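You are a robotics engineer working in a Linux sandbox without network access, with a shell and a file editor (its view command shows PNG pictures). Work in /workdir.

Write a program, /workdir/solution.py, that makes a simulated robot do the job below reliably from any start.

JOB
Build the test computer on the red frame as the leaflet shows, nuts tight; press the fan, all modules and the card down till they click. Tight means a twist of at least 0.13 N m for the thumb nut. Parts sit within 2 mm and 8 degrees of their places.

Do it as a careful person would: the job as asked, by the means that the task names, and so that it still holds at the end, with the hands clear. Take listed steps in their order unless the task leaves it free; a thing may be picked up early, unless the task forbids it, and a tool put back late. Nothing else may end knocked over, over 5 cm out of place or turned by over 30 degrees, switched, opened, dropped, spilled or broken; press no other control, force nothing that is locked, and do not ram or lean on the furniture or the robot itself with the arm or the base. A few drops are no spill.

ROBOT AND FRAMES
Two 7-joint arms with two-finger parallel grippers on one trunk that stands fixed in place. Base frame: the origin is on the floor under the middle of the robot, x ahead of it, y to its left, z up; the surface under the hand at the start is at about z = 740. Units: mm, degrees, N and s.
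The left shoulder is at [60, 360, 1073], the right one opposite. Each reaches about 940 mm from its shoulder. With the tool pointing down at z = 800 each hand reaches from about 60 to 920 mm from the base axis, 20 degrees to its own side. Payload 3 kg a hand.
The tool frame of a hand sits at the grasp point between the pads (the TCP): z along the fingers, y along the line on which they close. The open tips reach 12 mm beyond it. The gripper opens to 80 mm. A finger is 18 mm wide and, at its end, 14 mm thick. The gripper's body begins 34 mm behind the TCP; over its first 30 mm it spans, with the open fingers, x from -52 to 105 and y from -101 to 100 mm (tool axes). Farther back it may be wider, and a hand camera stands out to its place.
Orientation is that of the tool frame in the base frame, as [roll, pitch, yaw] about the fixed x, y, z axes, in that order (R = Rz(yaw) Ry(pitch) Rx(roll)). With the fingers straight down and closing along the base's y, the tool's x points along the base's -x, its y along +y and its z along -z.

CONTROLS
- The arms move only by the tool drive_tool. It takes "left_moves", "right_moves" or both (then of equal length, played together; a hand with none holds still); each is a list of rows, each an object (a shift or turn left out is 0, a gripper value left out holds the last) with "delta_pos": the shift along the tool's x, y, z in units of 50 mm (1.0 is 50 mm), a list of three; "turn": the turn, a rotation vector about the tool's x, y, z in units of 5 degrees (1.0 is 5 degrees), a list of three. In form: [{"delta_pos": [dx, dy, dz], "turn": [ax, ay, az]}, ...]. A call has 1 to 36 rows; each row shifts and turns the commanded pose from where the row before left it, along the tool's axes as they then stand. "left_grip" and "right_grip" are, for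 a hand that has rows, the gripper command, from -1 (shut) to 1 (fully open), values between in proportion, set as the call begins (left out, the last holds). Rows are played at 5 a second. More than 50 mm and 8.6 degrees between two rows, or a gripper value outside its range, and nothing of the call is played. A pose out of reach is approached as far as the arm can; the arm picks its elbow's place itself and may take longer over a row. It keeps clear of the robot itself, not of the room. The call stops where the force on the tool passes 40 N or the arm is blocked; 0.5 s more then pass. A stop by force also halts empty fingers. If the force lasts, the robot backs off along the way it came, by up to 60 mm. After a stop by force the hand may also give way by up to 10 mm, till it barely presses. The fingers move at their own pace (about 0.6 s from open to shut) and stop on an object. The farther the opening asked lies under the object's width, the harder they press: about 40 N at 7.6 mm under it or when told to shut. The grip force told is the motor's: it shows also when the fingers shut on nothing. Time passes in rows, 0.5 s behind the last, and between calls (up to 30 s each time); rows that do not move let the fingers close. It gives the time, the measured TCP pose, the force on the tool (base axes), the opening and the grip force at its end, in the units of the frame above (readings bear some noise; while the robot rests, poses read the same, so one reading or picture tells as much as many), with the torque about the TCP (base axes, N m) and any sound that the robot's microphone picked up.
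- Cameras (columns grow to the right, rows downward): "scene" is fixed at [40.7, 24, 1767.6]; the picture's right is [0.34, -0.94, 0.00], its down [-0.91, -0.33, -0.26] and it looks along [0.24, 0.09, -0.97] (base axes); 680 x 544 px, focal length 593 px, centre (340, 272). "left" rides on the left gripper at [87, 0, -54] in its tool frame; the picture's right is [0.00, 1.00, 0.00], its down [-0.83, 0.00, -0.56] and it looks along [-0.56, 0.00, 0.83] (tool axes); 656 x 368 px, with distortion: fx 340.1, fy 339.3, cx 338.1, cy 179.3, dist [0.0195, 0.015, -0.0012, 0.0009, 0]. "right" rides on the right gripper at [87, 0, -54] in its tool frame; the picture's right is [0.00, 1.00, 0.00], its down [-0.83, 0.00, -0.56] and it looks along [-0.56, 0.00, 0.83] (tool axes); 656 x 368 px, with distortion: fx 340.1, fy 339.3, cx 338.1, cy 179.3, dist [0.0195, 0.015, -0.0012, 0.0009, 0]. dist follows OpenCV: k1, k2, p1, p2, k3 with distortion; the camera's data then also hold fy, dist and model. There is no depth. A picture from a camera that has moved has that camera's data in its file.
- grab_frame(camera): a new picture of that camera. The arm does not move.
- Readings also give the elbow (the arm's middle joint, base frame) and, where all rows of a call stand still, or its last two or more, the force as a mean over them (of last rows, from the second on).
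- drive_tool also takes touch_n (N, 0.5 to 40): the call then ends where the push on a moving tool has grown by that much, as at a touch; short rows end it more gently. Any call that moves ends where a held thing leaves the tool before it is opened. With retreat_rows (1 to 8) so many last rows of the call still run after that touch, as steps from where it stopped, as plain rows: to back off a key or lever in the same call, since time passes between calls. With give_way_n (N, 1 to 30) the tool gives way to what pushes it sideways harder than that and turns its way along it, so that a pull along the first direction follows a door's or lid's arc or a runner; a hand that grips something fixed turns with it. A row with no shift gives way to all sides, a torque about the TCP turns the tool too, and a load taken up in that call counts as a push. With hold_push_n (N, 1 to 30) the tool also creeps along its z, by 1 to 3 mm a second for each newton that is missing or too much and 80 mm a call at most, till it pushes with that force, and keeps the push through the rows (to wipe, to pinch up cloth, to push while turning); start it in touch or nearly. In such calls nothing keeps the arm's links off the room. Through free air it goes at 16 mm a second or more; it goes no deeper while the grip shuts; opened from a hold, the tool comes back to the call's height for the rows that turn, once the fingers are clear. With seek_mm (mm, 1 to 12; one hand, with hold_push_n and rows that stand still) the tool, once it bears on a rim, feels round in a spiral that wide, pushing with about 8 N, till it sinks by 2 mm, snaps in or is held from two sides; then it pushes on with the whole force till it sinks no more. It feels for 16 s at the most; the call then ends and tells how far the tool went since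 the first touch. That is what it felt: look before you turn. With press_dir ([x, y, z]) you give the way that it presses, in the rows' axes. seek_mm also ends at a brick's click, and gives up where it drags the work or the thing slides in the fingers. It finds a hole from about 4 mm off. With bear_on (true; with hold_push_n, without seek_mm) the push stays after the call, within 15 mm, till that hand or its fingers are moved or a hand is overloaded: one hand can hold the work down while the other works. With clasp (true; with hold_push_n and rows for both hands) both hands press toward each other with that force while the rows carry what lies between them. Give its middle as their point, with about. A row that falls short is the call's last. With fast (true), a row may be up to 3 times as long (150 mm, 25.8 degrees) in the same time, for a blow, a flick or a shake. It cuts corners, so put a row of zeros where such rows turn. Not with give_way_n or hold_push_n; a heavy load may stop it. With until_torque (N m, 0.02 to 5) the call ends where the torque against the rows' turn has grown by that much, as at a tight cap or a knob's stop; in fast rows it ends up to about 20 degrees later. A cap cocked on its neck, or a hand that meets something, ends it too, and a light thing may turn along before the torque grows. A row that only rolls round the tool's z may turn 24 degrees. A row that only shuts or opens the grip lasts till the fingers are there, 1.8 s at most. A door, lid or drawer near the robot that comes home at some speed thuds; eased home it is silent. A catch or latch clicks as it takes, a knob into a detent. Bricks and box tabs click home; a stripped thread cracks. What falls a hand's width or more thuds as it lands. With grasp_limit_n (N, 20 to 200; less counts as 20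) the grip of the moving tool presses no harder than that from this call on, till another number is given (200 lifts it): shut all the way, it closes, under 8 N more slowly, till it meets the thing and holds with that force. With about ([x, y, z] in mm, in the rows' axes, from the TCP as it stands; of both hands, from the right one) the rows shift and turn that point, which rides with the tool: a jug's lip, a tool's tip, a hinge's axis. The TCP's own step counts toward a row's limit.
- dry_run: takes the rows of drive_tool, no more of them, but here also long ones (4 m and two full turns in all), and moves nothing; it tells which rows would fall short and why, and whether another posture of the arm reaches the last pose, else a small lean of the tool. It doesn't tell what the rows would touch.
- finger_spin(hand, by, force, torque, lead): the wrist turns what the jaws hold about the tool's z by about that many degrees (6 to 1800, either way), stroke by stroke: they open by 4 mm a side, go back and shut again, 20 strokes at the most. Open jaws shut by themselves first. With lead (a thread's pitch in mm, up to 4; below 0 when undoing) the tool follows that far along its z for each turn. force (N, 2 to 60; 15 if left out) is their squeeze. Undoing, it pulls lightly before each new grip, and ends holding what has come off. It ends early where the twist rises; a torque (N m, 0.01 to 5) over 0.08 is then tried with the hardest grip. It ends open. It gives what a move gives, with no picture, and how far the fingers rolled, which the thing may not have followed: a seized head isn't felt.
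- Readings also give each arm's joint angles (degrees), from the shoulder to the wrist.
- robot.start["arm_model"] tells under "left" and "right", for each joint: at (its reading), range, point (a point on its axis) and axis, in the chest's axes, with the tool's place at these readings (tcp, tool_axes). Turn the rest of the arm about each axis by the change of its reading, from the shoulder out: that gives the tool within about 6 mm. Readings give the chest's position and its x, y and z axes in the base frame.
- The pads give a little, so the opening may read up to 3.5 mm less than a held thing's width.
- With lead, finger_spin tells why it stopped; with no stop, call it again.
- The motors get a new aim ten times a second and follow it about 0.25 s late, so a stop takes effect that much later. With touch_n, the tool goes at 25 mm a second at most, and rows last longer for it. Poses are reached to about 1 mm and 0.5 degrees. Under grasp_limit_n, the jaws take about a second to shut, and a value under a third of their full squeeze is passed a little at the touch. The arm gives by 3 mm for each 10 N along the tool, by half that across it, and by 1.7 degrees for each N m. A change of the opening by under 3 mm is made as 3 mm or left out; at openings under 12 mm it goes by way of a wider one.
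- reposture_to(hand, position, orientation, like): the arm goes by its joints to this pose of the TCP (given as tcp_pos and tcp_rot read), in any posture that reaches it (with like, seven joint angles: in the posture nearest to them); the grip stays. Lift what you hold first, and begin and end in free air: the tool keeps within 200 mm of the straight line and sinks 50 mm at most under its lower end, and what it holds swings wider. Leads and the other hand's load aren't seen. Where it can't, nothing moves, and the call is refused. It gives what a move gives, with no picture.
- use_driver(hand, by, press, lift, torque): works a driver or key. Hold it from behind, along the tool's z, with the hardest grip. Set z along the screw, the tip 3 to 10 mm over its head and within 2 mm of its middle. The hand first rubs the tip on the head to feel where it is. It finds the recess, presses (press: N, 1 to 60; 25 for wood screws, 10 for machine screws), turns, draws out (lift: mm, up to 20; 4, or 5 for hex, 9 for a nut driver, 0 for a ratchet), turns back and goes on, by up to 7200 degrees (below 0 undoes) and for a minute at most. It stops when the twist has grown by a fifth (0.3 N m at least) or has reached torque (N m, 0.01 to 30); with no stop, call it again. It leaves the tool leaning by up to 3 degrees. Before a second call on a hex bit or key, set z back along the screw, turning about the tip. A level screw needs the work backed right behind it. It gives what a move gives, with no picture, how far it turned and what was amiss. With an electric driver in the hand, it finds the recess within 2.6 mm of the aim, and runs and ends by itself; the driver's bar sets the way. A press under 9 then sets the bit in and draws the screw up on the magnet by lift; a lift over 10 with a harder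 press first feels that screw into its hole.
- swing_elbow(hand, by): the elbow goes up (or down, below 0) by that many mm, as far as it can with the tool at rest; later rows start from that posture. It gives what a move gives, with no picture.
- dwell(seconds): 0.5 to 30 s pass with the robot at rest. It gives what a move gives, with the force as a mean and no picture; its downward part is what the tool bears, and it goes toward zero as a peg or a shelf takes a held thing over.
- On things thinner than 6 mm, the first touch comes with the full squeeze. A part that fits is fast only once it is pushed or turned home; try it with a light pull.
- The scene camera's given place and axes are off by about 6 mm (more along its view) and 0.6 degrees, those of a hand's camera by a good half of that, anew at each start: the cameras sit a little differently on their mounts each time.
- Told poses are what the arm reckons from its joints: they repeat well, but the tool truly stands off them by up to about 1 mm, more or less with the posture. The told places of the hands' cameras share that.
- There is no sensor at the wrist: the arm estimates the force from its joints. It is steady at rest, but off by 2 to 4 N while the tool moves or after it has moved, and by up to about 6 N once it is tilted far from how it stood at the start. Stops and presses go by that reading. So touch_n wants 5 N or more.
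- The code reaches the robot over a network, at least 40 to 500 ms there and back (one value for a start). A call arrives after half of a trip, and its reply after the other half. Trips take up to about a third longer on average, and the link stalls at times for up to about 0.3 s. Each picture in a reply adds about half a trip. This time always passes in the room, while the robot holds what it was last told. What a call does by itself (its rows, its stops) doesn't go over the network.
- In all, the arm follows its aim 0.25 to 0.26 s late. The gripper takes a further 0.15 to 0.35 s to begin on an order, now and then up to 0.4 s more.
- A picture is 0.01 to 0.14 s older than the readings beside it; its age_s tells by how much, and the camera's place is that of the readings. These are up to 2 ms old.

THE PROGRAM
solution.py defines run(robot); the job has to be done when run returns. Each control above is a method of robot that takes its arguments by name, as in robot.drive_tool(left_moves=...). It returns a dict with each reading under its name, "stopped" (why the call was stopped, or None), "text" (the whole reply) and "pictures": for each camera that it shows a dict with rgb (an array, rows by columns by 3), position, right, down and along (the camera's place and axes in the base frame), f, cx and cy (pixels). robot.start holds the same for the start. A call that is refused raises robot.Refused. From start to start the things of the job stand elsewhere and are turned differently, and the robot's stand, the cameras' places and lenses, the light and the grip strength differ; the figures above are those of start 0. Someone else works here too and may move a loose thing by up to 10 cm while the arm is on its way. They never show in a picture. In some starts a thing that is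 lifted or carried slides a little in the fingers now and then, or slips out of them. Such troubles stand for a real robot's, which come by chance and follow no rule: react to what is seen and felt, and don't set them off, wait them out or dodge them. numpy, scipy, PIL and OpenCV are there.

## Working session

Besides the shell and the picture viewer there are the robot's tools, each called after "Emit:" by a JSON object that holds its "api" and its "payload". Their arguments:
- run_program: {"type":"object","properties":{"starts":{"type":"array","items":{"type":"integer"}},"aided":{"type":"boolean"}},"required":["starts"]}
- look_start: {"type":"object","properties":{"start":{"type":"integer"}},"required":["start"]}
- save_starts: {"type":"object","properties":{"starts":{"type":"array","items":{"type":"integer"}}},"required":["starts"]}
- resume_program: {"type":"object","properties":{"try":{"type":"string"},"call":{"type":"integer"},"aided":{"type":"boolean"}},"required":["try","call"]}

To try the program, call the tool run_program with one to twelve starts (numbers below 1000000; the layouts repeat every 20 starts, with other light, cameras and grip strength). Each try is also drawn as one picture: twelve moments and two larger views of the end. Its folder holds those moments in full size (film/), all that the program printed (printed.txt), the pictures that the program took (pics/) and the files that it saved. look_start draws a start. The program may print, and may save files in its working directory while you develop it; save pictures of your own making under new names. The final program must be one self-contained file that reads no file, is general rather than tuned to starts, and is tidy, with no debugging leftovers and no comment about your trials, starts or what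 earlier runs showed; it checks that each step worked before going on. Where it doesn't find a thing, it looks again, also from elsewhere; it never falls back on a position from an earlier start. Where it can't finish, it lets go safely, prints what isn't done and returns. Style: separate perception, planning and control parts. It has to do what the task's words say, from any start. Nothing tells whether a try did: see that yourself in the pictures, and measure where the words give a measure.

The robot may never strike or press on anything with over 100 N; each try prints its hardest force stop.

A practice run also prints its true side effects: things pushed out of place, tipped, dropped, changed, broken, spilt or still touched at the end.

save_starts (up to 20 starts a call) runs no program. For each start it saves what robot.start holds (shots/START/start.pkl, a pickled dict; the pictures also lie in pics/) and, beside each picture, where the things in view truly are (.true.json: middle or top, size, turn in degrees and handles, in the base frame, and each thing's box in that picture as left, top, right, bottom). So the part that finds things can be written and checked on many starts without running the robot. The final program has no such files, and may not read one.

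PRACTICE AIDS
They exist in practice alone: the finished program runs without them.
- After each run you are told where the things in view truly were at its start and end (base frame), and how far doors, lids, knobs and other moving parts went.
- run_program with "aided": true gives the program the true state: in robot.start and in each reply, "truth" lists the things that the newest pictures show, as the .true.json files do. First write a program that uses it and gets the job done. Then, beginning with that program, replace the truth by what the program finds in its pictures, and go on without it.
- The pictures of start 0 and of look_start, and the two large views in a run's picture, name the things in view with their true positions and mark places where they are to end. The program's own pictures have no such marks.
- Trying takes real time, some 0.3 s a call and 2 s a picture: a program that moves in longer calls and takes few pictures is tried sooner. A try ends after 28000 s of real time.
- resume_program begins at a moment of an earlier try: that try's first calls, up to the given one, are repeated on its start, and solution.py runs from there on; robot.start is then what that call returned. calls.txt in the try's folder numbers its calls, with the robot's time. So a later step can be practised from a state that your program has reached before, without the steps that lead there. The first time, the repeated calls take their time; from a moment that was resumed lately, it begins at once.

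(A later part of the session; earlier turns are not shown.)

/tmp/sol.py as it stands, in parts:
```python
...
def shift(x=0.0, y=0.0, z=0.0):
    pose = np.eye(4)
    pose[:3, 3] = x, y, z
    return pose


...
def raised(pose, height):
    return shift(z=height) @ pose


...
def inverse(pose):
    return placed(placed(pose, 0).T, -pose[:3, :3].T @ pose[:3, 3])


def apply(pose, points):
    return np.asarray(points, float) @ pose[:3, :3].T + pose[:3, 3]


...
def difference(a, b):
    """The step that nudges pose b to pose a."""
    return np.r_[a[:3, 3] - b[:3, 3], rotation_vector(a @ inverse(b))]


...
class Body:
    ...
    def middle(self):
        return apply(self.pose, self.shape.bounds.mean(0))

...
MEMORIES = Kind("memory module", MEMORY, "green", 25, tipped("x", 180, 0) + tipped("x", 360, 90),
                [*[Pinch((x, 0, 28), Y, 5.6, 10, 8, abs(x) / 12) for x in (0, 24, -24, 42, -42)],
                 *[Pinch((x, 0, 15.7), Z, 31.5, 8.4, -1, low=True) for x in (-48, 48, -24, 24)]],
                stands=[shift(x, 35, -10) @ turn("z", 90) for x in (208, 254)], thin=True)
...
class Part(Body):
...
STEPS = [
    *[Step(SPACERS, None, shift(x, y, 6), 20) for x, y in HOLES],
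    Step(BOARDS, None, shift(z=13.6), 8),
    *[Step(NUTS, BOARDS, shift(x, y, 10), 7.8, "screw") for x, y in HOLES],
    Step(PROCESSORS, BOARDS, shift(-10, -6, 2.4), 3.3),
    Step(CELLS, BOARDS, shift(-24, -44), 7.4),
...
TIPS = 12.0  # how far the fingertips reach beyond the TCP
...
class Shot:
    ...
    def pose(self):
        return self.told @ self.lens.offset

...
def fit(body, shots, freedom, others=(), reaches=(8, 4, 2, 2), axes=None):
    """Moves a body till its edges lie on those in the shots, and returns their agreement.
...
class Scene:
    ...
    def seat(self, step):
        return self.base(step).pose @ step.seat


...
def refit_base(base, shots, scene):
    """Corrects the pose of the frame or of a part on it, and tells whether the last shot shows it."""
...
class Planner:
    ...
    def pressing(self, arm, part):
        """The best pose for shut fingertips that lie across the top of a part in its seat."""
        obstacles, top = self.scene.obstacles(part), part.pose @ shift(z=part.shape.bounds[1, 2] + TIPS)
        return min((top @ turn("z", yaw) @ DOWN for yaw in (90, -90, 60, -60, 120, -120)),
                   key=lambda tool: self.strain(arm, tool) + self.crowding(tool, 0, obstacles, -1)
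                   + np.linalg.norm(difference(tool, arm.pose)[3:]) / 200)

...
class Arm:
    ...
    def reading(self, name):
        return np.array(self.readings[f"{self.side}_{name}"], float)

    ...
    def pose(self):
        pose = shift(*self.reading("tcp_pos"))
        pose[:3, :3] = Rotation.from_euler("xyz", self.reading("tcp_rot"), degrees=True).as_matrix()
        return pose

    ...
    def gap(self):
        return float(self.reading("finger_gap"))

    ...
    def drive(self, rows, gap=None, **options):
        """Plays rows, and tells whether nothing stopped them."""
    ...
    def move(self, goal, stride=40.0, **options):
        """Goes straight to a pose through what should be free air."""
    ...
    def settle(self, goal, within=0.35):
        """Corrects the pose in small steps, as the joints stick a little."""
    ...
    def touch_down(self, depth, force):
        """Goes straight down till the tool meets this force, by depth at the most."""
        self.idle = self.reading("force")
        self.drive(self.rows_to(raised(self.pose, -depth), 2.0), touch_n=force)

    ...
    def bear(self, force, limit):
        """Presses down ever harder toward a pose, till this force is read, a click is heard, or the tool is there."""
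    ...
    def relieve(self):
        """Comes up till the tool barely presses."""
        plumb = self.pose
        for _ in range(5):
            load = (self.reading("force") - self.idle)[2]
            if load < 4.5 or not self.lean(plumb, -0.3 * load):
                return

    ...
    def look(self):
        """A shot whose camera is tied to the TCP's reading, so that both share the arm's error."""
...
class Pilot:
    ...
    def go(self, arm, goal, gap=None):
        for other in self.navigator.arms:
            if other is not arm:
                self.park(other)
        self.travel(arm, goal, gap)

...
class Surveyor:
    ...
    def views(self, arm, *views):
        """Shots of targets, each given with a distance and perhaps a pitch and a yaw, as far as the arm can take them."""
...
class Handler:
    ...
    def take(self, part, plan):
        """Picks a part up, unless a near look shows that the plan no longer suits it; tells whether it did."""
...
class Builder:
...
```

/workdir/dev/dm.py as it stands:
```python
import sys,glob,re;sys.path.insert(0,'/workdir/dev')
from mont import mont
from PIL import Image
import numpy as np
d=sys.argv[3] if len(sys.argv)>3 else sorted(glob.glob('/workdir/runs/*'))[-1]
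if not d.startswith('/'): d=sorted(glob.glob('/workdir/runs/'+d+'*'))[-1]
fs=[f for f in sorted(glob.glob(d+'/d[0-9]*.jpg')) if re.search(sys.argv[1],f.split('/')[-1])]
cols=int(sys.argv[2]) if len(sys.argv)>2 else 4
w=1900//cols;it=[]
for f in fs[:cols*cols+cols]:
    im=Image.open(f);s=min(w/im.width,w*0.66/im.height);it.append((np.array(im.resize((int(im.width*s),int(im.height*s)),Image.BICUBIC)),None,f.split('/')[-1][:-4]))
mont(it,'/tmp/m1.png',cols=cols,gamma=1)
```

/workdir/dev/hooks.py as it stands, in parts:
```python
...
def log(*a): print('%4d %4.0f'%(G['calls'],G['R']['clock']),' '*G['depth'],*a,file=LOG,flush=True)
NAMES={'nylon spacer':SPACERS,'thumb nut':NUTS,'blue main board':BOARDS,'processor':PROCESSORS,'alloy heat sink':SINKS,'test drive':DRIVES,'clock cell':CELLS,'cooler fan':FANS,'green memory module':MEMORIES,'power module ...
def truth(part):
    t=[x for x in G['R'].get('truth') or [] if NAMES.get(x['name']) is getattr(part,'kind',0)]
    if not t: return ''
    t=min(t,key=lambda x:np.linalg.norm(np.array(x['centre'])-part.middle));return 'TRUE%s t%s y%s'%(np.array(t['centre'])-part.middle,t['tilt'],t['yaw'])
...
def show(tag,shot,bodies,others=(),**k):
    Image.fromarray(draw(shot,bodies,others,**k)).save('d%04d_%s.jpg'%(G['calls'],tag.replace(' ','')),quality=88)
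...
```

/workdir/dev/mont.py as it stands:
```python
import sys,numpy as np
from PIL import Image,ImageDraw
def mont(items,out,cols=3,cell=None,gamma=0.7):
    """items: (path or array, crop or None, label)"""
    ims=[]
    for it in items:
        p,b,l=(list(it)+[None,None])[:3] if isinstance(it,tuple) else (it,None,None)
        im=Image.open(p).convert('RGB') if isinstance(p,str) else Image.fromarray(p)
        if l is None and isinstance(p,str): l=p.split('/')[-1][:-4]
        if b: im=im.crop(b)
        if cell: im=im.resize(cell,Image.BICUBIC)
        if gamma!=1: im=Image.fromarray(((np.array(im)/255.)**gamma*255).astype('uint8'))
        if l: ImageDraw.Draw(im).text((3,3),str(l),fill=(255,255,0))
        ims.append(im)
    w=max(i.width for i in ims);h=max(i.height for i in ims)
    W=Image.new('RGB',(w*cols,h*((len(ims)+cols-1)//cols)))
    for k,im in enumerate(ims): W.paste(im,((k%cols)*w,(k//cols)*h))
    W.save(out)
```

```bash
cd /workdir; cat > dev/pl <<'E'
#!/bin/bash
for s in "$@"; do echo "## $s"; awk '/=== step 13/{p=1} p' $(ls -d /workdir/runs/*_start$s | tail -1)/log.txt | sed -E 's/^ *([0-9]+) +[0-9]+ +//; s/ .the readings are from.*//; s/stopped in row (.).*limit at/r\1/' | grep -E "^(touch_down|bear|sits|TROUBLE|take|dither|GRIP|TIPS|after|! drive|===|thrust)" | sed -E 's/touch_down.*->/td/; s/ gap.*//; s/  +/ /g; s/\[ /[/g; s/ real.*//; s/^take.*//' | grep . | cut -c1-100 | paste -sd';' | sed 's/;===/\n===/g'; done
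E
chmod +x dev/pl; dev/pl 201 203 206 207
```

```text
## 201
=== step 13 memory module;td left 3.6 (0.7 0.5|-0.1 -0.1 -0.02) F[0.3 0. -0.3];bear 7 left 1.3 (1.1 0.3|-0.2 -0.3 -0.22) F[-1.9 1.2 19.5];sits True 0.75 [-0.1 0.2 0.2] t1.4 TRUE[-0. 0.1 -0.5] t2 y-90.0;td [0.2 0.4 1. 0.3 -0.1 -0. ] F[-1.5 -0.1 12.1];TIPS;bear 5 [0.5 0.9 0.7 -0.2 -0.1 0. ] F[0.7 0.7 20.4];dither 20 [0.5 0.4 8.7] [-0.1 1. 20. ];bear 3 [0.5 0.8 0.6 -0. -0.2 0. ] F[1.3 1.1 24.8];! drive_tool ['heard: snap'];dither 25 [-0.1 0.5 6.7] [0.7 2.5 20.5];TIPS done True;sits True 0.82 [-0.2 0. -0.6] t0.2 TRUE[-0.9 -0.5 -0.4] t1 y-90.0
=== step 14 memory module;td left 4.6 (1.2 0.6|-0.1 0.3 0.16) F[0.2 2. 1.6];GRIP [0.4 0. 39.2];bear 6 left 3.9 (1.9 1.4|-0.0 -0.2 0.15) F[-1.3 0.6 19.2];dither 20 [0.3 0.5 8.6] [-2.4 1.7 19.5];bear 5 left 1.2 (1.4 0.7|-0.0 0.0 -0.05) F[-3.2 -0.1 25.8];dither 25 [0.1 0.1 5.9] [-3.2 -0.7 25.5];bear 3 left 0.6 (1.5 0.9|0.2 0.1 -0.05) F[-2.8 -0.1 29.8];dither 30 [0.1 0.1 5.4] [-2.5 -0.2 28.3];bear 2 left 0.2 (1.2 0.8|-0.1 0.1 -0.15) F[-5.3 -1.9 34.2];dither 34 [-0.1 0.2 5.1] [-5.4 -2. 34.4];bear 3 left -0.1 (1.3 0.9|-0.0 0.2 0.05) F[-6.2 -1.5 37.4];dither 37 [-0.1 0.2 4.9] [-4. -1.2 37. ];GRIP done False left -0.1 (1.3 0.9|-0.0 0.1 0.05) F[-4. -1.2 37. ];after watch left -0.1 (1.3 -0.5|-1.3 0.1 0.08) F[-4. -1.2 37. ];sits True 0.76 [-0.1 0.1 1.2] t2.3 TRUE[0. -0.3 1.1] t1 y-90.0;td [1.3 0.7 2. 0.1 -0.7 -0.1] F[-0.9 -1.2 14.5];TIPS;bear 4 [1.1 1.5 2. 0.1 -0.1 0. ] F[-2.2 -0.2 20.7];dither 20 [-0.3 0.8 9.8] [-1.4 0.9 20.9];bear 4 [2.2 0.8 1.3 -0.1 -0.1 0. ] F[-2.3 3.1 25.7];! drive_tool ['heard: snap'];dither 25 [0.5 0. 9.1] [-2.8 2.5 25.8];TIPS done True;sits True 0.79 [-0.2 -0. 0.4] t2.1 TRUE[0. -0.3 1.2] t1 y-90.0
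=== step 16 card;td left 4.7 (0.2 0.2|0.5 0.4 0.07) F[0.6 0.8 0.1];GRIP [27.5 0. 50.5];bear 6 left 3.3 (0.8 -1.5|-0.3 -0.2 0.07) F[-2. -2.2 19.8];dither 20 [-0.1 -0.3 8.2] [-1.3 -2.8 18.3];bear 6 left 0.3 (0.3 -1.7|0.3 -0.2 -0.24) F[-1.2 -8.7 24.6];dither 25 [-0.6 -1.7 4.9] [-1.5 -10.6 23.4];bear 2 left -0.4 (0.4 -2.2|-0.2 -0.1 0.07) F[-2.9 -9.4 29.5];dither 30 [-0.2 -1.8 4.6] [-2.1 -9.2 29.8];bear 2 left -0.6 (0.7 -2.3|-0.4 0.1 -0.03) F[-3.3 -9.7 33.9];dither 34 [0.3 -1.6 4.6] [-3.1 -9.6 34.1];bear 3 left -0.5 (0.8 -1.8|-0.0 -0.2 -0.03) F[-2.5 -7.5 37.9];! drive_tool ['r3 40 N;dither 37 [0.3 -1.5 4.8] [-2.5 -0.5 1.7];GRIP done False left -0.3 (0.8 -1.9|-0.1 0.0 0.07) F[-2.5 -0.5 1.7];after watch left 0.1 (0.8 -2.6|-1.0 0.0 0.25) F[-2.5 -0.5 1.7];sits False 0.77 [0.4 -1.9 2.8] t5.0 ;sits False 0.83 [0.3 -2.3 2.7] t3.4 ;sits True 0.71 [0.6 -2.5 1.7] t5.0 ;td [1.4 -0.1 4.9 -0.3 0.1 -0.1] F[-0.2 -0.2 3.8];TIPS;bear 4 [2. -0.8 3.2 0.2 -0.1 0. ] F[-0.3 0.4 19.5];dither 20 [0.9 -1.1 11.3] [-0.2 0.9 19.2];bear 3 [2.8 1.2 2.7 -0.4 0.2 0.1] F[1.2 3.5 25.1];! drive_tool ['heard: snap'];dither 25 [0.6 3. 8.6] [1.1 7.5 21.6];TIPS done True;sits True 0.81 [0.5 -0.1 0.7] t1.4 
## 203
=== step 13 memory module;td left 4.3 (0.3 -0.3|0.2 -0.1 -0.06) F[0.2 -0.4 0.7];bear 4 left 3.6 (0.8 -0.9|0.2 -0.1 -0.06) F[-1.2 1.9 20.1];sits True 0.80 [0.1 -0.5 0.5] t0.9 TRUE[-0.8 0.2 0.4] t1 y-90.0;td [1.3 -0.6 1.1 0. 0. -0.1] F[-0.2 0.6 1.7];TIPS;bear 3 [1.6 -0.7 0.7 0.1 0.2 0.3] F[-1.9 1.1 19.1];dither 20 [0.4 -0.5 8.6] [-1.6 2. 19.1];bear 3 [1.6 -1. 0.4 -0.1 -0. -0.2] F[-2.7 -0.8 24.2];dither 25 [-0.1 -0.3 8.2] [-1.7 1.6 24.5];bear 3 [1.8 -0.8 -0.1 -0.1 0.1 0.2] F[-1.6 1.7 31.1];dither 30 [0.8 -0.1 7.7] [-1.5 1.7 31.1];bear 1 [1.8 -0.7 -0.4 -0.2 0. -0.2] F[-0.8 2.9 33.2];dither 34 [0.2 -0.1 7.5] [-0.2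 3. 33.6];bear 3 [1.6 -0.7 -0.6 -0.1 -0.2 -0.1] F[0.7 1.7 38.1];dither 37 [0.5 -0.1 7.3] [0.6 1.5 37.8];TIPS done False;sits False 0.77 [-0.9 0. 2.3] t2.9 TRUE[-1.1 0.1 2. ] t4 y-90.0
=== step 14 memory module;td left 4.7 (0.4 -0.4|0.2 -0.1 -0.07) F[-0.1 0. 0.6];! drive_tool ['heard: snap'];bear 4 left 0.6 (0.3 -0.4|-0.1 -0.2 0.03) F[-0.7 -0.4 18.8];GRIP [-0.2 0. 38.7];GRIP done True left 0.6 (0.3 -0.4|-0.1 -0.2 0.03) F[-0.7 -0.4 18.8];after watch left 0.6 (0.3 0.6|1.4 -0.2 -0.11) F[-0.7 -0.4 18.8];sits True 0.58 [-0.1 -0.1 0.5] t0.7 TRUE[-0.1 -0.1 0.1] t1 y-90.0
=== step 16 card;td left 5.5 (0.4 -0.0|0.4 0.1 0.17) F[-0.3 -0.4 0. ];bear 3 left 1.8 (0.5 -0.5|-0.2 -0.1 -0.24) F[0.6 0.1 12.7];GRIP [13.3 0.1 51.1];! drive_tool ['heard: snap'];bear 1 left 0.4 (0.8 -0.8|-0.3 0.0 -0.24) F[0.2 0.8 14. ];GRIP done True left 0.4 (0.8 -0.8|-0.3 0.0 -0.24) F[0.2 0.8 14. ];after watch left 0.3 (0.8 -0.4|0.3 -0.0 -0.20) F[0.2 0.8 14. ];sits True 0.47 [-0.1 0.1 0.5] t0.4 
## 206
=== step 13 memory module;td left 3.8 (0.2 0.5|0.1 0.0 0.00) F[0.4 0.8 0.9];bear 5 left 3.2 (0.9 0.7|0.1 -0.2 -0.10) F[-1.5 0.3 19.4];sits True 0.81 [-0.1 0.7 0.4] t1.0 TRUE[1. 0.7 0.7] t1 y-90.0;td [1.4 0.6 0.7 0.1 -0.4 0. ] F[-0.6 -0.4 13.2];TIPS;bear 2 [1.6 0.9 0.5 0.1 0.3 0. ] F[-2.9 -0.5 20. ];dither 20 [0.7 0.5 8.6] [0.4 0.1 18.1];bear 3 [1.7 0.9 0.3 0.2 -0.2 0. ] F[-1.6 0. 25. ];dither 25 [-0.7 0.3 8.3] [-1.1 0.5 23.4];bear 2 [2. 0.9 -0. 0.1 -0.1 0. ] F[-0.8 1.7 29.4];dither 30 [0.2 0.2 7.8] [-0.2 -0.6 26.6];bear 2 [2.3 0.7 -0.4 0.2 -0. 0. ] F[-1. -0.4 33.5];dither 34 [0.1 0. 7.5] [-0.7 0.3 31.7];bear 3 [2.2 0.6 -0.6 0.2 -0. 0. ] F[0.3 -0.4 36.9];dither 37 [0.2 -0.1 7.2] [-0.5 0.6 37.3];TIPS done False;sits False 0.75 [-0.5 0.3 2.1] t1.5 TRUE[-0.2 -0.4 2.8] t2 y-90.0
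=== step 14 memory module;td left 5.3 (1.1 1.0|0.3 -0.1 -0.27) F[0.4 0.7 2.6];bear 8 left 2.3 (-0.0 0.3|-0.1 0.1 -0.17) F[0.2 4.8 24.3];GRIP [-0.4 -0.1 41.8];dither 20 [-0.5 0. 6.9] [-2.1 3.1 25.7];dither 25 [-0.9 0. 6.5] [0.7 2.9 22.5];bear 6 left -1.8 (0.5 0.3|-0.1 -0.0 -0.07) F[-3.2 1.1 30.9];dither 30 [0.4 0. 2.9] [-2.7 2. 30.9];bear 2 left -2.2 (0.4 0.4|-0.1 -0.1 -0.07) F[-2.6 0.4 34.7];dither 34 [0.1 0.1 2.7] [-0.5 2. 33.4];bear 2 left -2.6 (0.6 0.6|-0.0 -0.1 -0.07) F[-2.1 2.6 37. ];dither 37 [0.4 0.3 2.4] [-1.3 1. 37.2];GRIP done False left -2.6 (0.6 0.7|-0.0 -0.2 -0.07) F[-1.3 1. 37.2];after watch left -2.6 (0.6 0.7|-0.3 -0.3 -0.03) F[-1.3 1. 37.2];sits True 0.33 [0.2 0.5 0.6] t1.7 TRUE[0.6 -0.1 4.6] t2 y-90.0;td [0.9 0.5 4.8 -0.3 -0.3 -0.1] F[2.1 0.6 -0.7];TIPS;bear 5 [1.2 0.2 4.1 0.2 -0.1 0.1] F[0.9 -3. 20.4];dither 20 [0.6 -0.2 12. ] [-0.4 -3.2 21.1];bear 2 [1.4 0.3 4. 0.3 -0.2 0.1] F[-0.1 -3. 24.2];dither 25 [0.3 -0.2 11.9] [-0.3 -2. 22.7];bear 2 [1.5 0.8 3.8 -0.3 -0.2 0.1] F[-0.5 -1.4 29.1];dither 30 [0.4 0.3 11.7] [-0.9 -0.7 28.3];! drive_tool ['heard: snap'];bear 1 [1.3 0.4 3.6 0.1 0. -0. ] F[-0.6 -2.2 30.6];TIPS done True;sits True 0.78 [-0.6 -0.2 0.1] t2.2 TRUE[-0.5 -0.5 2. ] t3 y-90.0
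=== step 16 card;td left 6.0 (0.5 -0.1|0.5 -0.3 0.14) F[-0.8 0.7 2.4];bear 4 left 2.5 (0.3 -0.6|-0.0 -0.0 0.08) F[1.2 2.7 15.4];GRIP [8.4 0. 52.4];! drive_tool ['heard: snap'];bear 1 left 1.2 (0.2 -0.5|-0.0 -0.0 0.08) F[1.3 2.8 15.9];GRIP done True left 1.2 (0.2 -0.5|-0.0 -0.0 0.08) F[1.3 2.8 15.9];after watch left 1.1 (0.2 -0.3|0.3 -0.0 0.08) F[1.3 2.8 15.9];sits True 0.55 [-0.1 -0.2 1. ] t0.3 
## 207
=== step 13 memory module;td left 3.2 (0.2 0.6|0.0 -0.1 -0.08) F[0.7 -2.2 -2.2];GRIP [-0.5 0. 39. ];bear 4 left 2.7 (1.1 -0.4|-0.1 0.1 0.03) F[-1. -0.3 19.2];dither 20 [0.7 -0.9 7.6] [-0.4 -0.2 18.7];bear 2 left 2.4 (1.0 -0.4|-0.1 -0.3 0.02) F[0.2 -1.7 24.5];dither 25 [0.6 -0.8 7.2] [-0.2 -2.4 24.2];bear 3 left 0.8 (0.8 0.0|-0.1 0.1 -0.07) F[0.2 -3.1 29.3];dither 30 [0.5 -0.5 5.7] [0.7 -2.7 29.1];bear 2 left 0.7 (0.7 -0.0|-0.2 -0.0 -0.08) F[0.1 -3.8 33.2];dither 34 [0.6 -0.4 5.6] [0.2 -3.6 33.3];bear 2 left 0.5 (0.9 0.1|-0.1 -0.4 0.02) F[2.1 -4.2 36.6];dither 37 [0.3 -0.4 5.4] [2.2 -4.2 36.8];GRIP done False left 0.4 (0.7 0.2|0.0 -0.4 0.02) F[2.2 -4.2 36.8];after watch left 0.5 (0.8 0.4|0.8 -0.3 0.10) F[2.2 -4.2 36.8];sits True 0.74 [0. 0.1 0.7] t1.1 TRUE[-0.6 0.3 1.3] t2 y-90.0;td [1.2 -0.7 2.5 0.1 -0.2 0.3] F[0.8 -1.7 1.2];TIPS;bear 4 [1.5 -1. 2. 0.2 -0.2 -0.2] F[0.5 -0.8 19.9];dither 20 [0.1 -0.6 10. ] [0.1 -1.3 19.7];bear 3 [1.4 -1.2 2. -0.3 -0.3 0.1] F[0.6 -1.7 25.5];! drive_tool ['heard: snap'];dither 25 [0.3 0.8 8.6] [0.9 0.3 21.7];TIPS done True;sits True 0.84 [-0.1 0.3 -0.7] t1.0 TRUE[-0.7 0.5 0.6] t1 y-90.0
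=== step 14 memory module;td left 5.4 (1.0 0.1|0.2 -0.0 0.07) F[-0.3 0. 0.6];bear 3 left 2.1 (0.2 -1.2|-0.2 0.1 0.07) F[0.3 -0.3 17.2];bear 2 left 2.0 (0.5 -1.3|-0.2 -0.1 0.07) F[-1.9 0.6 20. ];sits True 0.73 [-0.3 0.2 -0.5] t2.2 TRUE[-0.4 0.1 -0.3] t2 y-90.0;td [0.5 0.1 0.8 0. -0.2 -0.1] F[0. -1.3 0.8];TIPS;bear 5 [0.9 -0.2 0.5 -0.1 -0.1 -0. ] F[-0.5 -2. 20.3];dither 20 [0.2 -0.3 8.5] [-0.5 -0.4 20.4];bear 2 [0.9 -0.1 0.4 -0.1 -0.3 -0. ] F[-1.1 -1.3 24.7];dither 25 [0.5 -0.2 8.4] [-1. -1.3 24.9];bear 1 [1.1 -0.2 0.2 0.2 0.1 0.1] F[-0.5 0.1 29.8];dither 30 [0.6 -0.5 8.2] [0. 0. 29.6];bear 2 [1.1 -0.4 0.2 0.2 0. 0.1] F[-0.8 -1.1 33.7];! drive_tool ['heard: snap'];dither 34 [0.5 0.7 6.3] [0.4 -0.4 29.5];TIPS done True;sits True 0.75 [-0.2 0.2 -0.4] t1.1 TRUE[-0.2 0.2 0.8] t1 y-90.0
=== step 16 card;td left 7.4 (0.6 -0.0|0.7 -0.1 -0.12) F[0.3 -1.3 -0.4];td left 4.5 (-0.7 -0.1|0.2 -0.1 0.16) F[1.4 -0.7 -2. ];GRIP [-27.1 -0. 51.2];bear 5 left 3.5 (0.2 -0.7|0.0 -0.1 -0.14) F[0. -8. 20.2];dither 20 [-0.2 -0.5 8.2] [0.5 -6.9 18.2];bear 2 left 1.5 (-0.6 -2.1|-0.1 -0.1 -0.24) F[-0.1 -12.7 25.2];dither 25 [-0.4 -1.7 6.2] [1.2 -11.3 21.9];! drive_tool ['r2 40 N;bear 5 left -2.3 (-0.5 -3.9|-0.2 -0.2 0.06) F[1. -0.9 -0.3];dither 30 [0.6 -3.3 2.9] [-0.1 -2.2 -2. ];! drive_tool ['r2 43 N;bear 4 left -2.4 (0.2 -3.7|-0.2 -0.1 -0.14) F[-0.6 -1.4 -0.3];dither 34 [0.9 -3. 3. ] [-1.4 -2.6 -2.2];! drive_tool ['r3 42 N;bear 4 left -2.2 (0.5 -3.2|-0.1 -0.3 -0.04) F[-2.2 -3.6 1.2];dither 37 [1.1 -2.8 2.9] [-1.7 -2. -1.8];GRIP done False left -2.1 (0.6 -3.1|0.0 -0.3 -0.04) F[-1.7 -2. -1.8];after watch left -2.1 (0.6 -3.2|0.8 -0.2 -0.05) F[-1.7 -2. -1.8];sits False 0.19 [1.4 -0.5 0.5] t2.2 ;sits True 0.72 [0.1 -1.1 0.2] t2.3 ;td [0.6 0.7 8.3 0.4 -0.3 -0.1] F[-3. -1. 3.5];TIPS;bear 5 [0.2 1.2 7.2 -0.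 -0. -0. ] F[-2.3 0.5 19.1];dither 20 [-0.2 0.8 15.1] [-2.5 -0.6 19. ];bear 3 [0.2 1.3 7. 0.1 -0.1 -0. ] F[-2.5 1.3 24.4];dither 25 [-0.5 0.4 15. ] [-2.6 0.4 24.5];bear 2 [1. 1.3 6.9 0.3 -0.2 -0. ] F[-2. 0.3 30.5];dither 30 [0. 0. 14.7] [-2.2 1.6 29.7];bear 2 [1. 1.2 6.6 -0.3 -0.2 -0. ] F[-0.8 -1.1 34.4];dither 34 [-0.4 0.6 14.8] [-0.9 -0.5 34.5];bear 3 [0.6 1.1 6.7 -0. -0.2 0.1] F[0.6 0.7 37.7];dither 37 [-0.2 0.3 14.5] [0.1 -0.8 38. ];TIPS done False;sits False 0.65 [0.6 -1.6 3. ] t5.2 
```

```bash
cd /workdir; grep "=== step 14" runs/037_start20[36]/log.txt; cat > dev/x_ends.py <<'E'
def pose_of(s,arm,part):
    shots=s.surveyor.views(arm,(part.middle,150,45,0),(part.middle,170,45,90*arm.inward))
    refit_base(s.scene.landmark,shots[:1],s.scene);refit_base(s.scene.landmark,shots,s.scene)
    p=Part(part.kind,part.pose);o=[b for b in s.scene.bodies if b is not part];sc=fit(p,shots,np.array([1.5,1.5,3,5,3,1]),o,(8,4,2,2))
    d=inverse(s.scene.seat(STEPS[13]))@p.pose
    log('POSE %.2f'%sc,'ends',apply(d,[(-66,0,0),(66,0,0),(0,0,31)]).round(1).tolist(),truth(part))
    for i,sh in enumerate(shots): show('p%d'%i,sh,[p],o,zoom=(900,500))
    return p
def do(s,step):
    G['step']=STEPS[13];part=[p for p in s.scene.built if p.kind is MEMORIES][0];arm=[a for a in s.arms if not a.parked][0];arm.clicked=False
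    p=pose_of(s,arm,part)
    for x in (45,-45,0):
        top=Part(part.kind,p.pose@shift(x));goal=s.planner.pressing(arm,top)
        s.pilot.go(arm,raised(goal,35),0);s.pilot.go(arm,raised(goal,10),0);arm.settle(raised(goal,8),0.7);arm.touch_down(14,8)
        for force in (15,20,25,30,35):
            arm.bear(force,raised(goal,-8))
        arm.relieve();arm.move(raised(arm.pose,40))
        p=pose_of(s,arm,part)
        if arm.clicked: break
    raise SystemExit
Builder.do=do
_run=run
def run(robot):
    global RESUME
    for d in ('037_start203','037_start206'):
        l=[l for l in open('/workdir/runs/%s/log.txt'%d) if '=== step 14' in l][0].split()
        if abs(float(l[1])-robot.start['clock'])<8: RESUME='/workdir/runs/%s/state14.pk'%d
    _run(robot)
E
dev/mk SCREW=0 DUMP=0 EXTRA=dev/x_ends.py
```

```text
runs/037_start203/log.txt: 225  429  === step 14 memory module real 701
runs/037_start206/log.txt: 235  372  === step 14 memory module real 606
```

Emit:
{"api": "resume_program", "payload": {"try": "037_start203", "call": 225, "aided": true}}

```text
start 203: the program ran to its end; ended at 513 s after 54 calls; force stops 1, the hardest at 40 N; side effects: none; picture: runs/038_start203/film.png
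truly, at the start (base frame, mm): nylon spacer middle [220.0, 68.0, 746.0], turned 138.0 degrees; nylon spacer middle [221.0, 123.0, 746.0], turned 34.0 degrees; nylon spacer middle [306.0, -51.0, 754.0], turned -63.0 degrees; nylon spacer middle [300.0, 284.0, 754.0], turned -137.0 degrees; blue main board middle [410.0, 450.0, 766.0], turned 31.0 degrees; processor middle [291.0, 410.0, 757.0], turned -85.0 degrees; alloy heat sink middle [231.0, 320.0, 763.0], turned -177.0 degrees; test drive middle [466.0, -182.0, 783.0], turned -90.0 degrees; clock cell middle [416.0, -225.0, 758.0], turned 0.0 degrees; thumb nut middle [335.0, 280.0, 755.0], turned 51.0 degrees; thumb nut middle [221.0, -253.0, 747.0], turned 47.0 degrees; thumb nut middle [293.0, 215.0, 755.0], turned 44.0 degrees; cooler fan middle [342.0, -230.0, 755.0], turned -105.0 degrees; green memory module middle [461.0, -80.0, 764.0], turned 0.0 degrees; green memory module middle [461.0, -126.0, 764.0], turned 0.0 degrees; power module middle [273.0, -138.0, 768.0], turned -90.0 degrees
truly, at the end (base frame, mm): nylon spacer middle [504.0, 205.0, 764.0], turned 139.0 degrees; nylon spacer middle [348.0, 205.0, 764.0], turned 22.0 degrees; blue main board middle [426.0, 127.0, 785.0], turned -90.0 degrees; processor middle [291.0, 410.0, 757.0], turned -85.0 degrees; alloy heat sink middle [230.0, 320.0, 763.0], turned -177.0 degrees; test drive middle [466.0, -182.0, 783.0], turned -90.0 degrees; clock cell middle [416.0, -225.0, 758.0], turned 0.0 degrees; thumb nut middle [335.0, 280.0, 755.0], turned 51.0 degrees; thumb nut middle [221.0, -253.0, 747.0], turned 47.0 degrees; thumb nut middle [293.0, 215.0, 755.0], turned 44.0 degrees; thumb nut middle [426.0, -262.0, 747.0], turned 70.0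 degrees; cooler fan middle [342.0, -230.0, 755.0], turned -105.0 degrees; green memory module middle [461.0, -80.0, 764.0], turned 0.0 degrees; green memory module middle [470.0, 127.0, 790.0], turned -90.0 degrees; power module middle [273.0, -138.0, 768.0], turned -90.0 degrees; network card middle [236.0, -159.0, 749.0], turned -91.0 degrees
```

Emit:
{"api": "resume_program", "payload": {"try": "037_start206", "call": 235, "aided": true}}

```text
start 206: the program ran to its end; ended at 497 s after 95 calls; force stops 0; side effects: none; picture: runs/039_start206/film.png
truly, at the start (base frame, mm): nylon spacer middle [422.0, 153.0, 754.0], turned 45.0 degrees; nylon spacer middle [450.0, 383.0, 746.0], turned -5.0 degrees; nylon spacer middle [322.0, 216.0, 746.0], turned -70.0 degrees; nylon spacer middle [401.0, -111.0, 754.0], turned 40.0 degrees; blue main board middle [549.0, 252.0, 770.0], turned -90.0 degrees; processor middle [391.0, 310.0, 757.0], turned -85.0 degrees; alloy heat sink middle [355.0, 85.0, 763.0], turned 25.0 degrees; test drive middle [566.0, -282.0, 783.0], turned -90.0 degrees; clock cell middle [516.0, -325.0, 758.0], turned 0.0 degrees; thumb nut middle [322.0, -294.0, 749.0], turned -103.0 degrees; thumb nut middle [323.0, -48.0, 747.0], turned -51.0 degrees; thumb nut middle [381.0, 168.0, 755.0], turned 143.0 degrees; thumb nut middle [352.0, -135.0, 755.0], turned -147.0 degrees; cooler fan middle [637.0, -345.0, 757.0], turned -5.0 degrees; green memory module middle [561.0, -180.0, 764.0], turned 0.0 degrees; green memory module middle [561.0, -226.0, 764.0], turned 0.0 degrees
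truly, at the end (base frame, mm): nylon spacer middle [448.0, 106.0, 764.0], turned -18.0 degrees; blue main board middle [527.0, 28.0, 785.0], turned -90.0 degrees; processor middle [391.0, 310.0, 757.0], turned -85.0 degrees; alloy heat sink middle [355.0, 85.0, 763.0], turned 25.0 degrees; test drive middle [566.0, -282.0, 783.0], turned -90.0 degrees; clock cell middle [516.0, -325.0, 758.0], turned 0.0 degrees; thumb nut middle [322.0, -294.0, 749.0], turned -103.0 degrees; thumb nut middle [323.0, -48.0, 747.0], turned -51.0 degrees; thumb nut middle [381.0, 168.0, 755.0], turned 143.0 degrees; thumb nut middle [352.0, -135.0, 755.0], turned -147.0 degrees; cooler fan middle [637.0, -345.0, 757.0], turned -5.0 degrees; green memory module middle [570.0, 28.0, 790.0], turned -90.0 degrees; green memory module middle [561.0, -226.0, 764.0], turned 0.0 degrees; power module middle [373.0, -238.0, 768.0], turned -90.0 degrees; network card middle [469.0, -312.0, 753.0], turned 103.0 degrees; test frame middle [526.0, 0.0, 763.0], turned -90.0 degrees
```

```bash
cd /workdir; for d in 038_start203 039_start206; do echo "## $d"; sed -E 's/^ *([0-9]+) +[0-9]+ +//; s/ .the readings are from.*//; s/stopped in row (.).*limit at/r\1/; s/touch_down.*->/td/; s/ gap.*//; s/  +/ /g' runs/$d/log.txt | grep -v "^base" | cut -c1-150; done; python3 dev/dm.py 'd02(2[6-9]|3[01]).*_p' 2 038_start203
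```

```text
## 038_start203
POSE 0.67 ends [[-67.5, -0.6, -3.1], [64.5, -1.2, 0.9], [-2.4, -2.1, 29.8]] TRUE[-1.1 0.4 2.2] t4 y-90.0
td [ 0.8 -0.3 4.2 -0.3 -0.4 -0.1] F[ 1.2 -0.7 0.9]
bear 3 [ 0.7 -0.3 3.9 -0.3 -0.2 -0.1] F[ 0.1 -0.4 15.7]
bear 2 [ 0.4 -0.3 3.8 0.1 -0.1 0.1] F[ 1.3 -0.5 20.1]
bear 2 [ 0.4 -0.3 3.8 -0.1 0.1 0.2] F[ 0.1 0.5 24.6]
bear 2 [ 0.5 -0.2 3.7 -0.1 -0.4 -0.2] F[-0.3 -1. 30.8]
! drive_tool ['r3 40 N
bear 3 [-1.1 -1. 1.7 0.1 -0.1 0.1] F[1.8 0.1 1.3]
POSE 0.75 ends [[-66.0, -0.7, 2.6], [66.0, -1.0, -0.4], [0.7, -2.2, 32.0]] TRUE[-1.6 0.2 1.2] t4 y-90.0
td [-0.5 0.4 -0.3 -0.2 0.2 -0.1] F[ 1.4 -0.6 0.3]
! drive_tool ['heard: snap']
bear 1 [ 0.7 0.3 -0.5 -0.3 -0.5 0.4] F[0.1 1.7 8.7]
POSE 0.70 ends [[-65.9, -0.4, 0.5], [66.1, -0.1, 1.2], [-0.1, -0.6, 31.8]] TRUE[-0.5 0.4 1.4] t2 y-90.0
## 039_start206
POSE 0.74 ends [[-66.4, -0.6, 3.6], [65.6, -0.2, 0.1], [0.4, -0.9, 32.9]] TRUE[-0.2 -0.8 3.2] t2 y-90.0
td [ 0.3 -0.3 0.9 0.2 -0.1 -0.1] F[0.1 1.9 1.8]
bear 3 [ 0.6 0.6 0.3 0.2 -0.1 -0.1] F[-0.5 -2.5 14.5]
bear 3 [ 0.3 0.7 0.2 0.1 -0.2 0. ] F[ 1.7 0.5 19.5]
bear 4 [ 0.6 0.2 0.2 0. 0.2 -0.1] F[-0.5 1.9 25.1]
bear 1 [-0.3 -0.1 0.4 0.2 -0.1 0. ] F[ 1.1 2.7 29.3]
bear 3 [ 0.7 0.1 0.1 -0. -0.2 -0.1] F[-2. -0.4 34.6]
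POSE 0.75 ends [[-66.4, -0.7, 3.5], [65.6, -0.3, -0.2], [0.5, -1.1, 32.6]] TRUE[-0. -0.7 3.3] t2 y-90.0
td [ 0.5 1. 0.8 -0. -0.1 0. ] F[2.1 0.7 0.4]
bear 5 [-0. 0.6 0.5 0.1 -0.3 0. ] F[ 2.6 3.1 15.4]
bear 2 [ 0.3 0.6 0.4 -0. 0.1 0. ] F[ 1.7 3.1 19.3]
bear 4 [ 0.4 0.5 0.3 0. -0.1 0. ] F[ 0.8 3.9 25.7]
bear 3 [ 0.3 0.2 0.4 0.1 -0.2 -0.2] F[ 1. 3.6 30.5]
bear 2 [ 0.4 0.2 0.3 -0. 0.2 0. ] F[ 1.5 3.4 34.1]
POSE 0.72 ends [[-66.2, -0.9, -0.5], [65.8, -0.9, 0.7], [-0.5, -1.9, 31.1]] TRUE[-0.3 -0.6 2.2] t3 y-90.0
td [ 1. -0.4 1.7 0.3 0. -0. ] F[-0.8 0.6 1.1]
! drive_tool ['heard: snap']
bear 2 [ 0.8 0.1 1.5 0.3 -0.2 -0. ] F[-1. -1.1 11.6]
POSE 0.71 ends [[-67.2, -0.6, -1.3], [64.8, -0.8, -3.1], [-0.8, -1.6, 28.8]] TRUE[ 0. -0.1 2.2] t3 y-90.0Traceback (most recent call last):
  File "/workdir/dev/dm.py", line 12, in <module>
    mont(it,'/tmp/m1.png',cols=cols,gamma=1)
    ~~~~^^^^^^^^^^^^^^^^^^^^^^^^^^^^^^^^^^^^
  File "/workdir/dev/mont.py", line 15, in mont
    w=max(i.width for i in ims);h=max(i.height for i in ims)
ValueError: max() iterable argument is empty
```

View /tmp/m1.png

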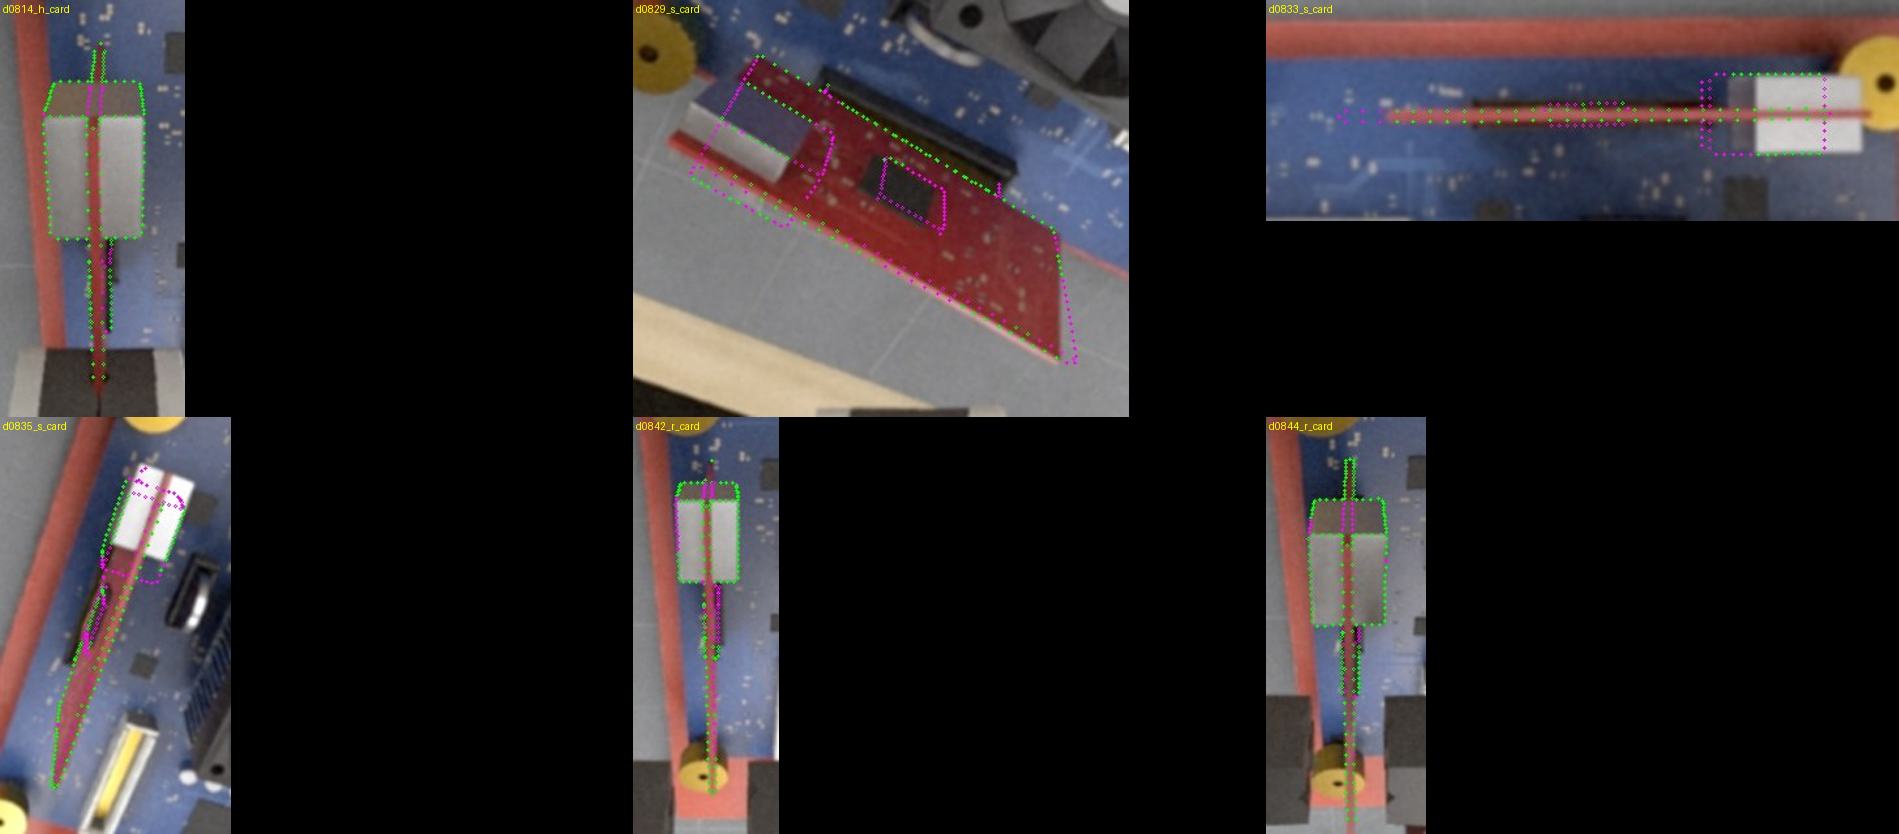

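```bash
cd /workdir; python3 - <<'E'
s=open('dev/x_ends.py').read()
a=s.index('def do(');b=s.index('Builder.do=do')
s=s[:a]+'''def tr(arm,part,goal,tag):
    arm.look();t=min([x for x in G['R']['truth'] if NAMES.get(x['name']) is MEMORIES] or [dict(centre=part.middle,tilt=-1,yaw=0)],key=lambda x:np.linalg.norm(np.array(x['centre'])-part.middle))
    log(tag,difference(arm.pose,goal)[:3],arm.reading('force'),'T',np.array(t['centre'])-G['m'],t['tilt'],t['yaw']);return t
def do(s,step):
    G['step']=STEPS[13];part=[p for p in s.scene.built if p.kind is MEMORIES][0];arm=[a for a in s.arms if not a.parked][0];arm.clicked=False
    G['m']=part.middle.copy();goal=s.planner.pressing(arm,part);log(tr(arm,part,goal,'start'));log([x for x in G['R']['truth'] if 'board' in x['name']])
    s.pilot.go(arm,raised(goal,35),0);s.pilot.go(arm,raised(goal,12),0);arm.settle(raised(goal,10),0.4);arm.touch_down(14,8);tr(arm,part,goal,'td')
    for force in (15,30): arm.bear(force,raised(goal,-8));tr(arm,part,goal,'bear')
    for axis in (1,0):
        d=part.pose[:3,axis]@arm.pose[:3,:3]/50
        for k in [1]*3+[-1]*6+[1]*3:
            arm.drive([{"delta_pos":(k*0.8*d).tolist()},{},{}]);tr(arm,part,goal,'sweep%d %d'%(axis,k))
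            if arm.clicked: break
        if arm.clicked: break
    arm.relieve();tr(arm,part,goal,'relieved');arm.move(raised(arm.pose,40));tr(arm,part,goal,'up')
    raise SystemExit
'''+s[b:]
open('dev/x_sweep.py','w').write(s)
E
dev/mk SCREW=0 DUMP=0 EXTRA=dev/x_sweep.py
```

```text
(no output)
```

Emit:
{"api": "resume_program", "payload": {"try": "037_start206", "call": 235, "aided": true}}

```text
start 206: the program ran to its end; ended at 418 s after 63 calls; force stops 0; side effects: none; picture: runs/040_start206/film.png
truly, at the start (base frame, mm): nylon spacer middle [422.0, 153.0, 754.0], turned 45.0 degrees; nylon spacer middle [450.0, 383.0, 746.0], turned -5.0 degrees; nylon spacer middle [322.0, 216.0, 746.0], turned -70.0 degrees; nylon spacer middle [401.0, -111.0, 754.0], turned 40.0 degrees; blue main board middle [549.0, 252.0, 770.0], turned -90.0 degrees; processor middle [391.0, 310.0, 757.0], turned -85.0 degrees; alloy heat sink middle [355.0, 85.0, 763.0], turned 25.0 degrees; test drive middle [566.0, -282.0, 783.0], turned -90.0 degrees; clock cell middle [516.0, -325.0, 758.0], turned 0.0 degrees; thumb nut middle [322.0, -294.0, 749.0], turned -103.0 degrees; thumb nut middle [323.0, -48.0, 747.0], turned -51.0 degrees; thumb nut middle [381.0, 168.0, 755.0], turned 143.0 degrees; thumb nut middle [352.0, -135.0, 755.0], turned -147.0 degrees; cooler fan middle [637.0, -345.0, 757.0], turned -5.0 degrees; green memory module middle [561.0, -180.0, 764.0], turned 0.0 degrees; green memory module middle [561.0, -226.0, 764.0], turned 0.0 degrees
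truly, at the end (base frame, mm): nylon spacer middle [448.0, 106.0, 764.0], turned -18.0 degrees; blue main board middle [526.0, 27.0, 785.0], turned -90.0 degrees; processor middle [391.0, 310.0, 757.0], turned -85.0 degrees; alloy heat sink middle [355.0, 85.0, 763.0], turned 25.0 degrees; test drive middle [566.0, -282.0, 783.0], turned -90.0 degrees; clock cell middle [516.0, -325.0, 758.0], turned 0.0 degrees; thumb nut middle [322.0, -294.0, 749.0], turned -103.0 degrees; thumb nut middle [323.0, -48.0, 747.0], turned -51.0 degrees; thumb nut middle [381.0, 168.0, 755.0], turned 143.0 degrees; thumb nut middle [352.0, -135.0, 755.0], turned -147.0 degrees; cooler fan middle [637.0, -346.0, 757.0], turned -5.0 degrees; green memory module middle [569.0, 27.0, 790.0], turned -90.0 degrees; green memory module middle [561.0, -226.0, 764.0], turned 0.0 degrees; power module middle [373.0, -238.0, 768.0], turned -90.0 degrees; network card middle [469.0, -312.0, 753.0], turned 103.0 degrees; test frame middle [526.0, 0.0, 763.0], turned -90.0 degrees
```

```bash
cd /workdir; cat > dev/lg <<'E'
#!/bin/bash
sed -E 's/^ *([0-9]+) +[0-9]+ +//; s/ .the readings are from.*//; s/stopped in row (.).*limit at/r\1/; s/touch_down.*->/td/; s/ gap.*//; s/  +/ /g; s/\[ /[/g' $(ls -d /workdir/runs/* | tail -1)/log.txt | grep -v "^base" | cut -c1-${1:-150}
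E
chmod +x dev/lg; dev/lg 420
```

```text
start [-1. -2.3 50.2] [0. 0.8 -0.7] T [-0.2 -0.4 2.8] 2 -90.0
{'name': 'green memory module', 'centre': [570.0, 27.0, 791.0], 'size': [133.0, 6.0, 32.0], 'yaw': -90.0, 'tilt': 2, 'foot_top_z': [773.0, 809.0]}
[{'name': 'blue main board', 'centre': [527.0, 27.0, 785.0], 'size': [170.0, 170.0, 30.0], 'yaw': -90.0, 'tilt': 0, 'foot_top_z': [770.0, 800.0]}]
td [0.5 -0.2 2.7 0.5 -0. -0.1] F[1.1 2.1 0.2]
td [0.5 -0.2 2.7] [1.1 2.1 0.2] T [0.8 0.6 2.8] 2 -90.0
bear 4 [0.5 0.6 2.5 -0. 0. -0.1] F[0.6 2.3 15. ]
bear [0.5 0.6 2.5] [0.6 2.3 15. ] T [0.8 0.6 2.8] 1 -90.0
bear 5 [0.1 0.5 2.1 0.1 -0.1 -0.1] F[-1.7 2.3 29.2]
bear [0.1 0.5 2.1] [-1.7 2.3 29.2] T [0.8 0.6 1.8] 2 -90.0
sweep1 1 [0.1 0.5 2.1] [-1.7 2.2 29.1] T [0.8 0.6 1.8] 2 -90.0
sweep1 1 [0.8 0.5 2.1] [-2.3 2.6 29.5] T [0.8 0.6 1.8] 2 -90.0
sweep1 1 [1.7 0.6 2.2] [-2.6 2.6 29.6] T [0.8 0.6 1.8] 3 -90.0
sweep1 -1 [1.2 0.5 2.1] [-2.2 3.2 30.1] T [0.8 0.6 1.8] 2 -90.0
sweep1 -1 [0.6 0.6 1.9] [-1.9 3.3 29.9] T [0.8 0.6 1.8] 2 -90.0
sweep1 -1 [0.1 0.5 1.9] [-1.4 3.4 29.8] T [0.8 0.6 1.8] 2 -90.0
sweep1 -1 [-0.1 0.2 2. ] [0.8 2.4 29.7] T [-0.2 0.6 1.8] 2 -90.0
sweep1 -1 [-1. 0.2 2. ] [1.1 2.4 29.8] T [-0.2 0.6 1.8] 2 -90.0
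sweep1 -1 [-1.8 -0. 1.8] [1.2 2.5 29.8] T [-1.2 0.6 1.8] 3 -90.0
sweep1 1 [-1.5 1.1 1.5] [1.8 1.9 29.1] T [-1.2 0.6 1.8] 2 -90.0
sweep1 1 [-1.5 0.9 1.4] [1.8 1.8 29.3] T [-1.2 0.6 1.8] 2 -90.0
sweep1 1 [-0.7 0.7 1.3] [-0.5 1.4 30. ] T [-0.2 0.6 1.8] 0 -90.0
sweep0 1 [-0.6 0.7 1.3] [-0.5 1.6 29.7] T [-0.2 0.6 1.8] 0 -90.0
sweep0 1 [-1.1 0.4 1.3] [0.9 4.6 27.2] T [-1.2 -0.4 1.8] 1 -90.0
sweep0 1 [-1.1 0.4 1.2] [0.9 4.7 27. ] T [-1.2 -0.4 1.8] 1 -90.0
sweep0 -1 [-1.1 0.3 1.2] [1. 4.6 27.2] T [-1.2 -0.4 1.8] 1 -90.0
sweep0 -1 [-0.9 0.5 1.1] [0. 3. 27.6] T [-0.2 -0.4 1.8] 1 -90.0
sweep0 -1 [-0.9 0.6 1.1] [0. 1. 28.2] T [-0.2 0.6 1.8] 1 -90.0
sweep0 -1 [-0.9 0.6 1.1] [0. 1.2 28.1] T [-0.2 0.6 1.8] 1 -90.0
! drive_tool ['heard: snap']
sweep0 -1 [-0.6 0.9 1. ] [-1.1 -0.9 28. ] T [-0.2 0.6 1.8] 1 -90.0
relieved [-2.7 0.5 1.4] [1. 3.3 4.5] T [-1.2 -0.4 1.8] 4 -90.0
up [-2.5 -0.8 37.8] [-1.5 1.4 0.4] T [-1.2 -0.4 1.8] 3 -90.0
```

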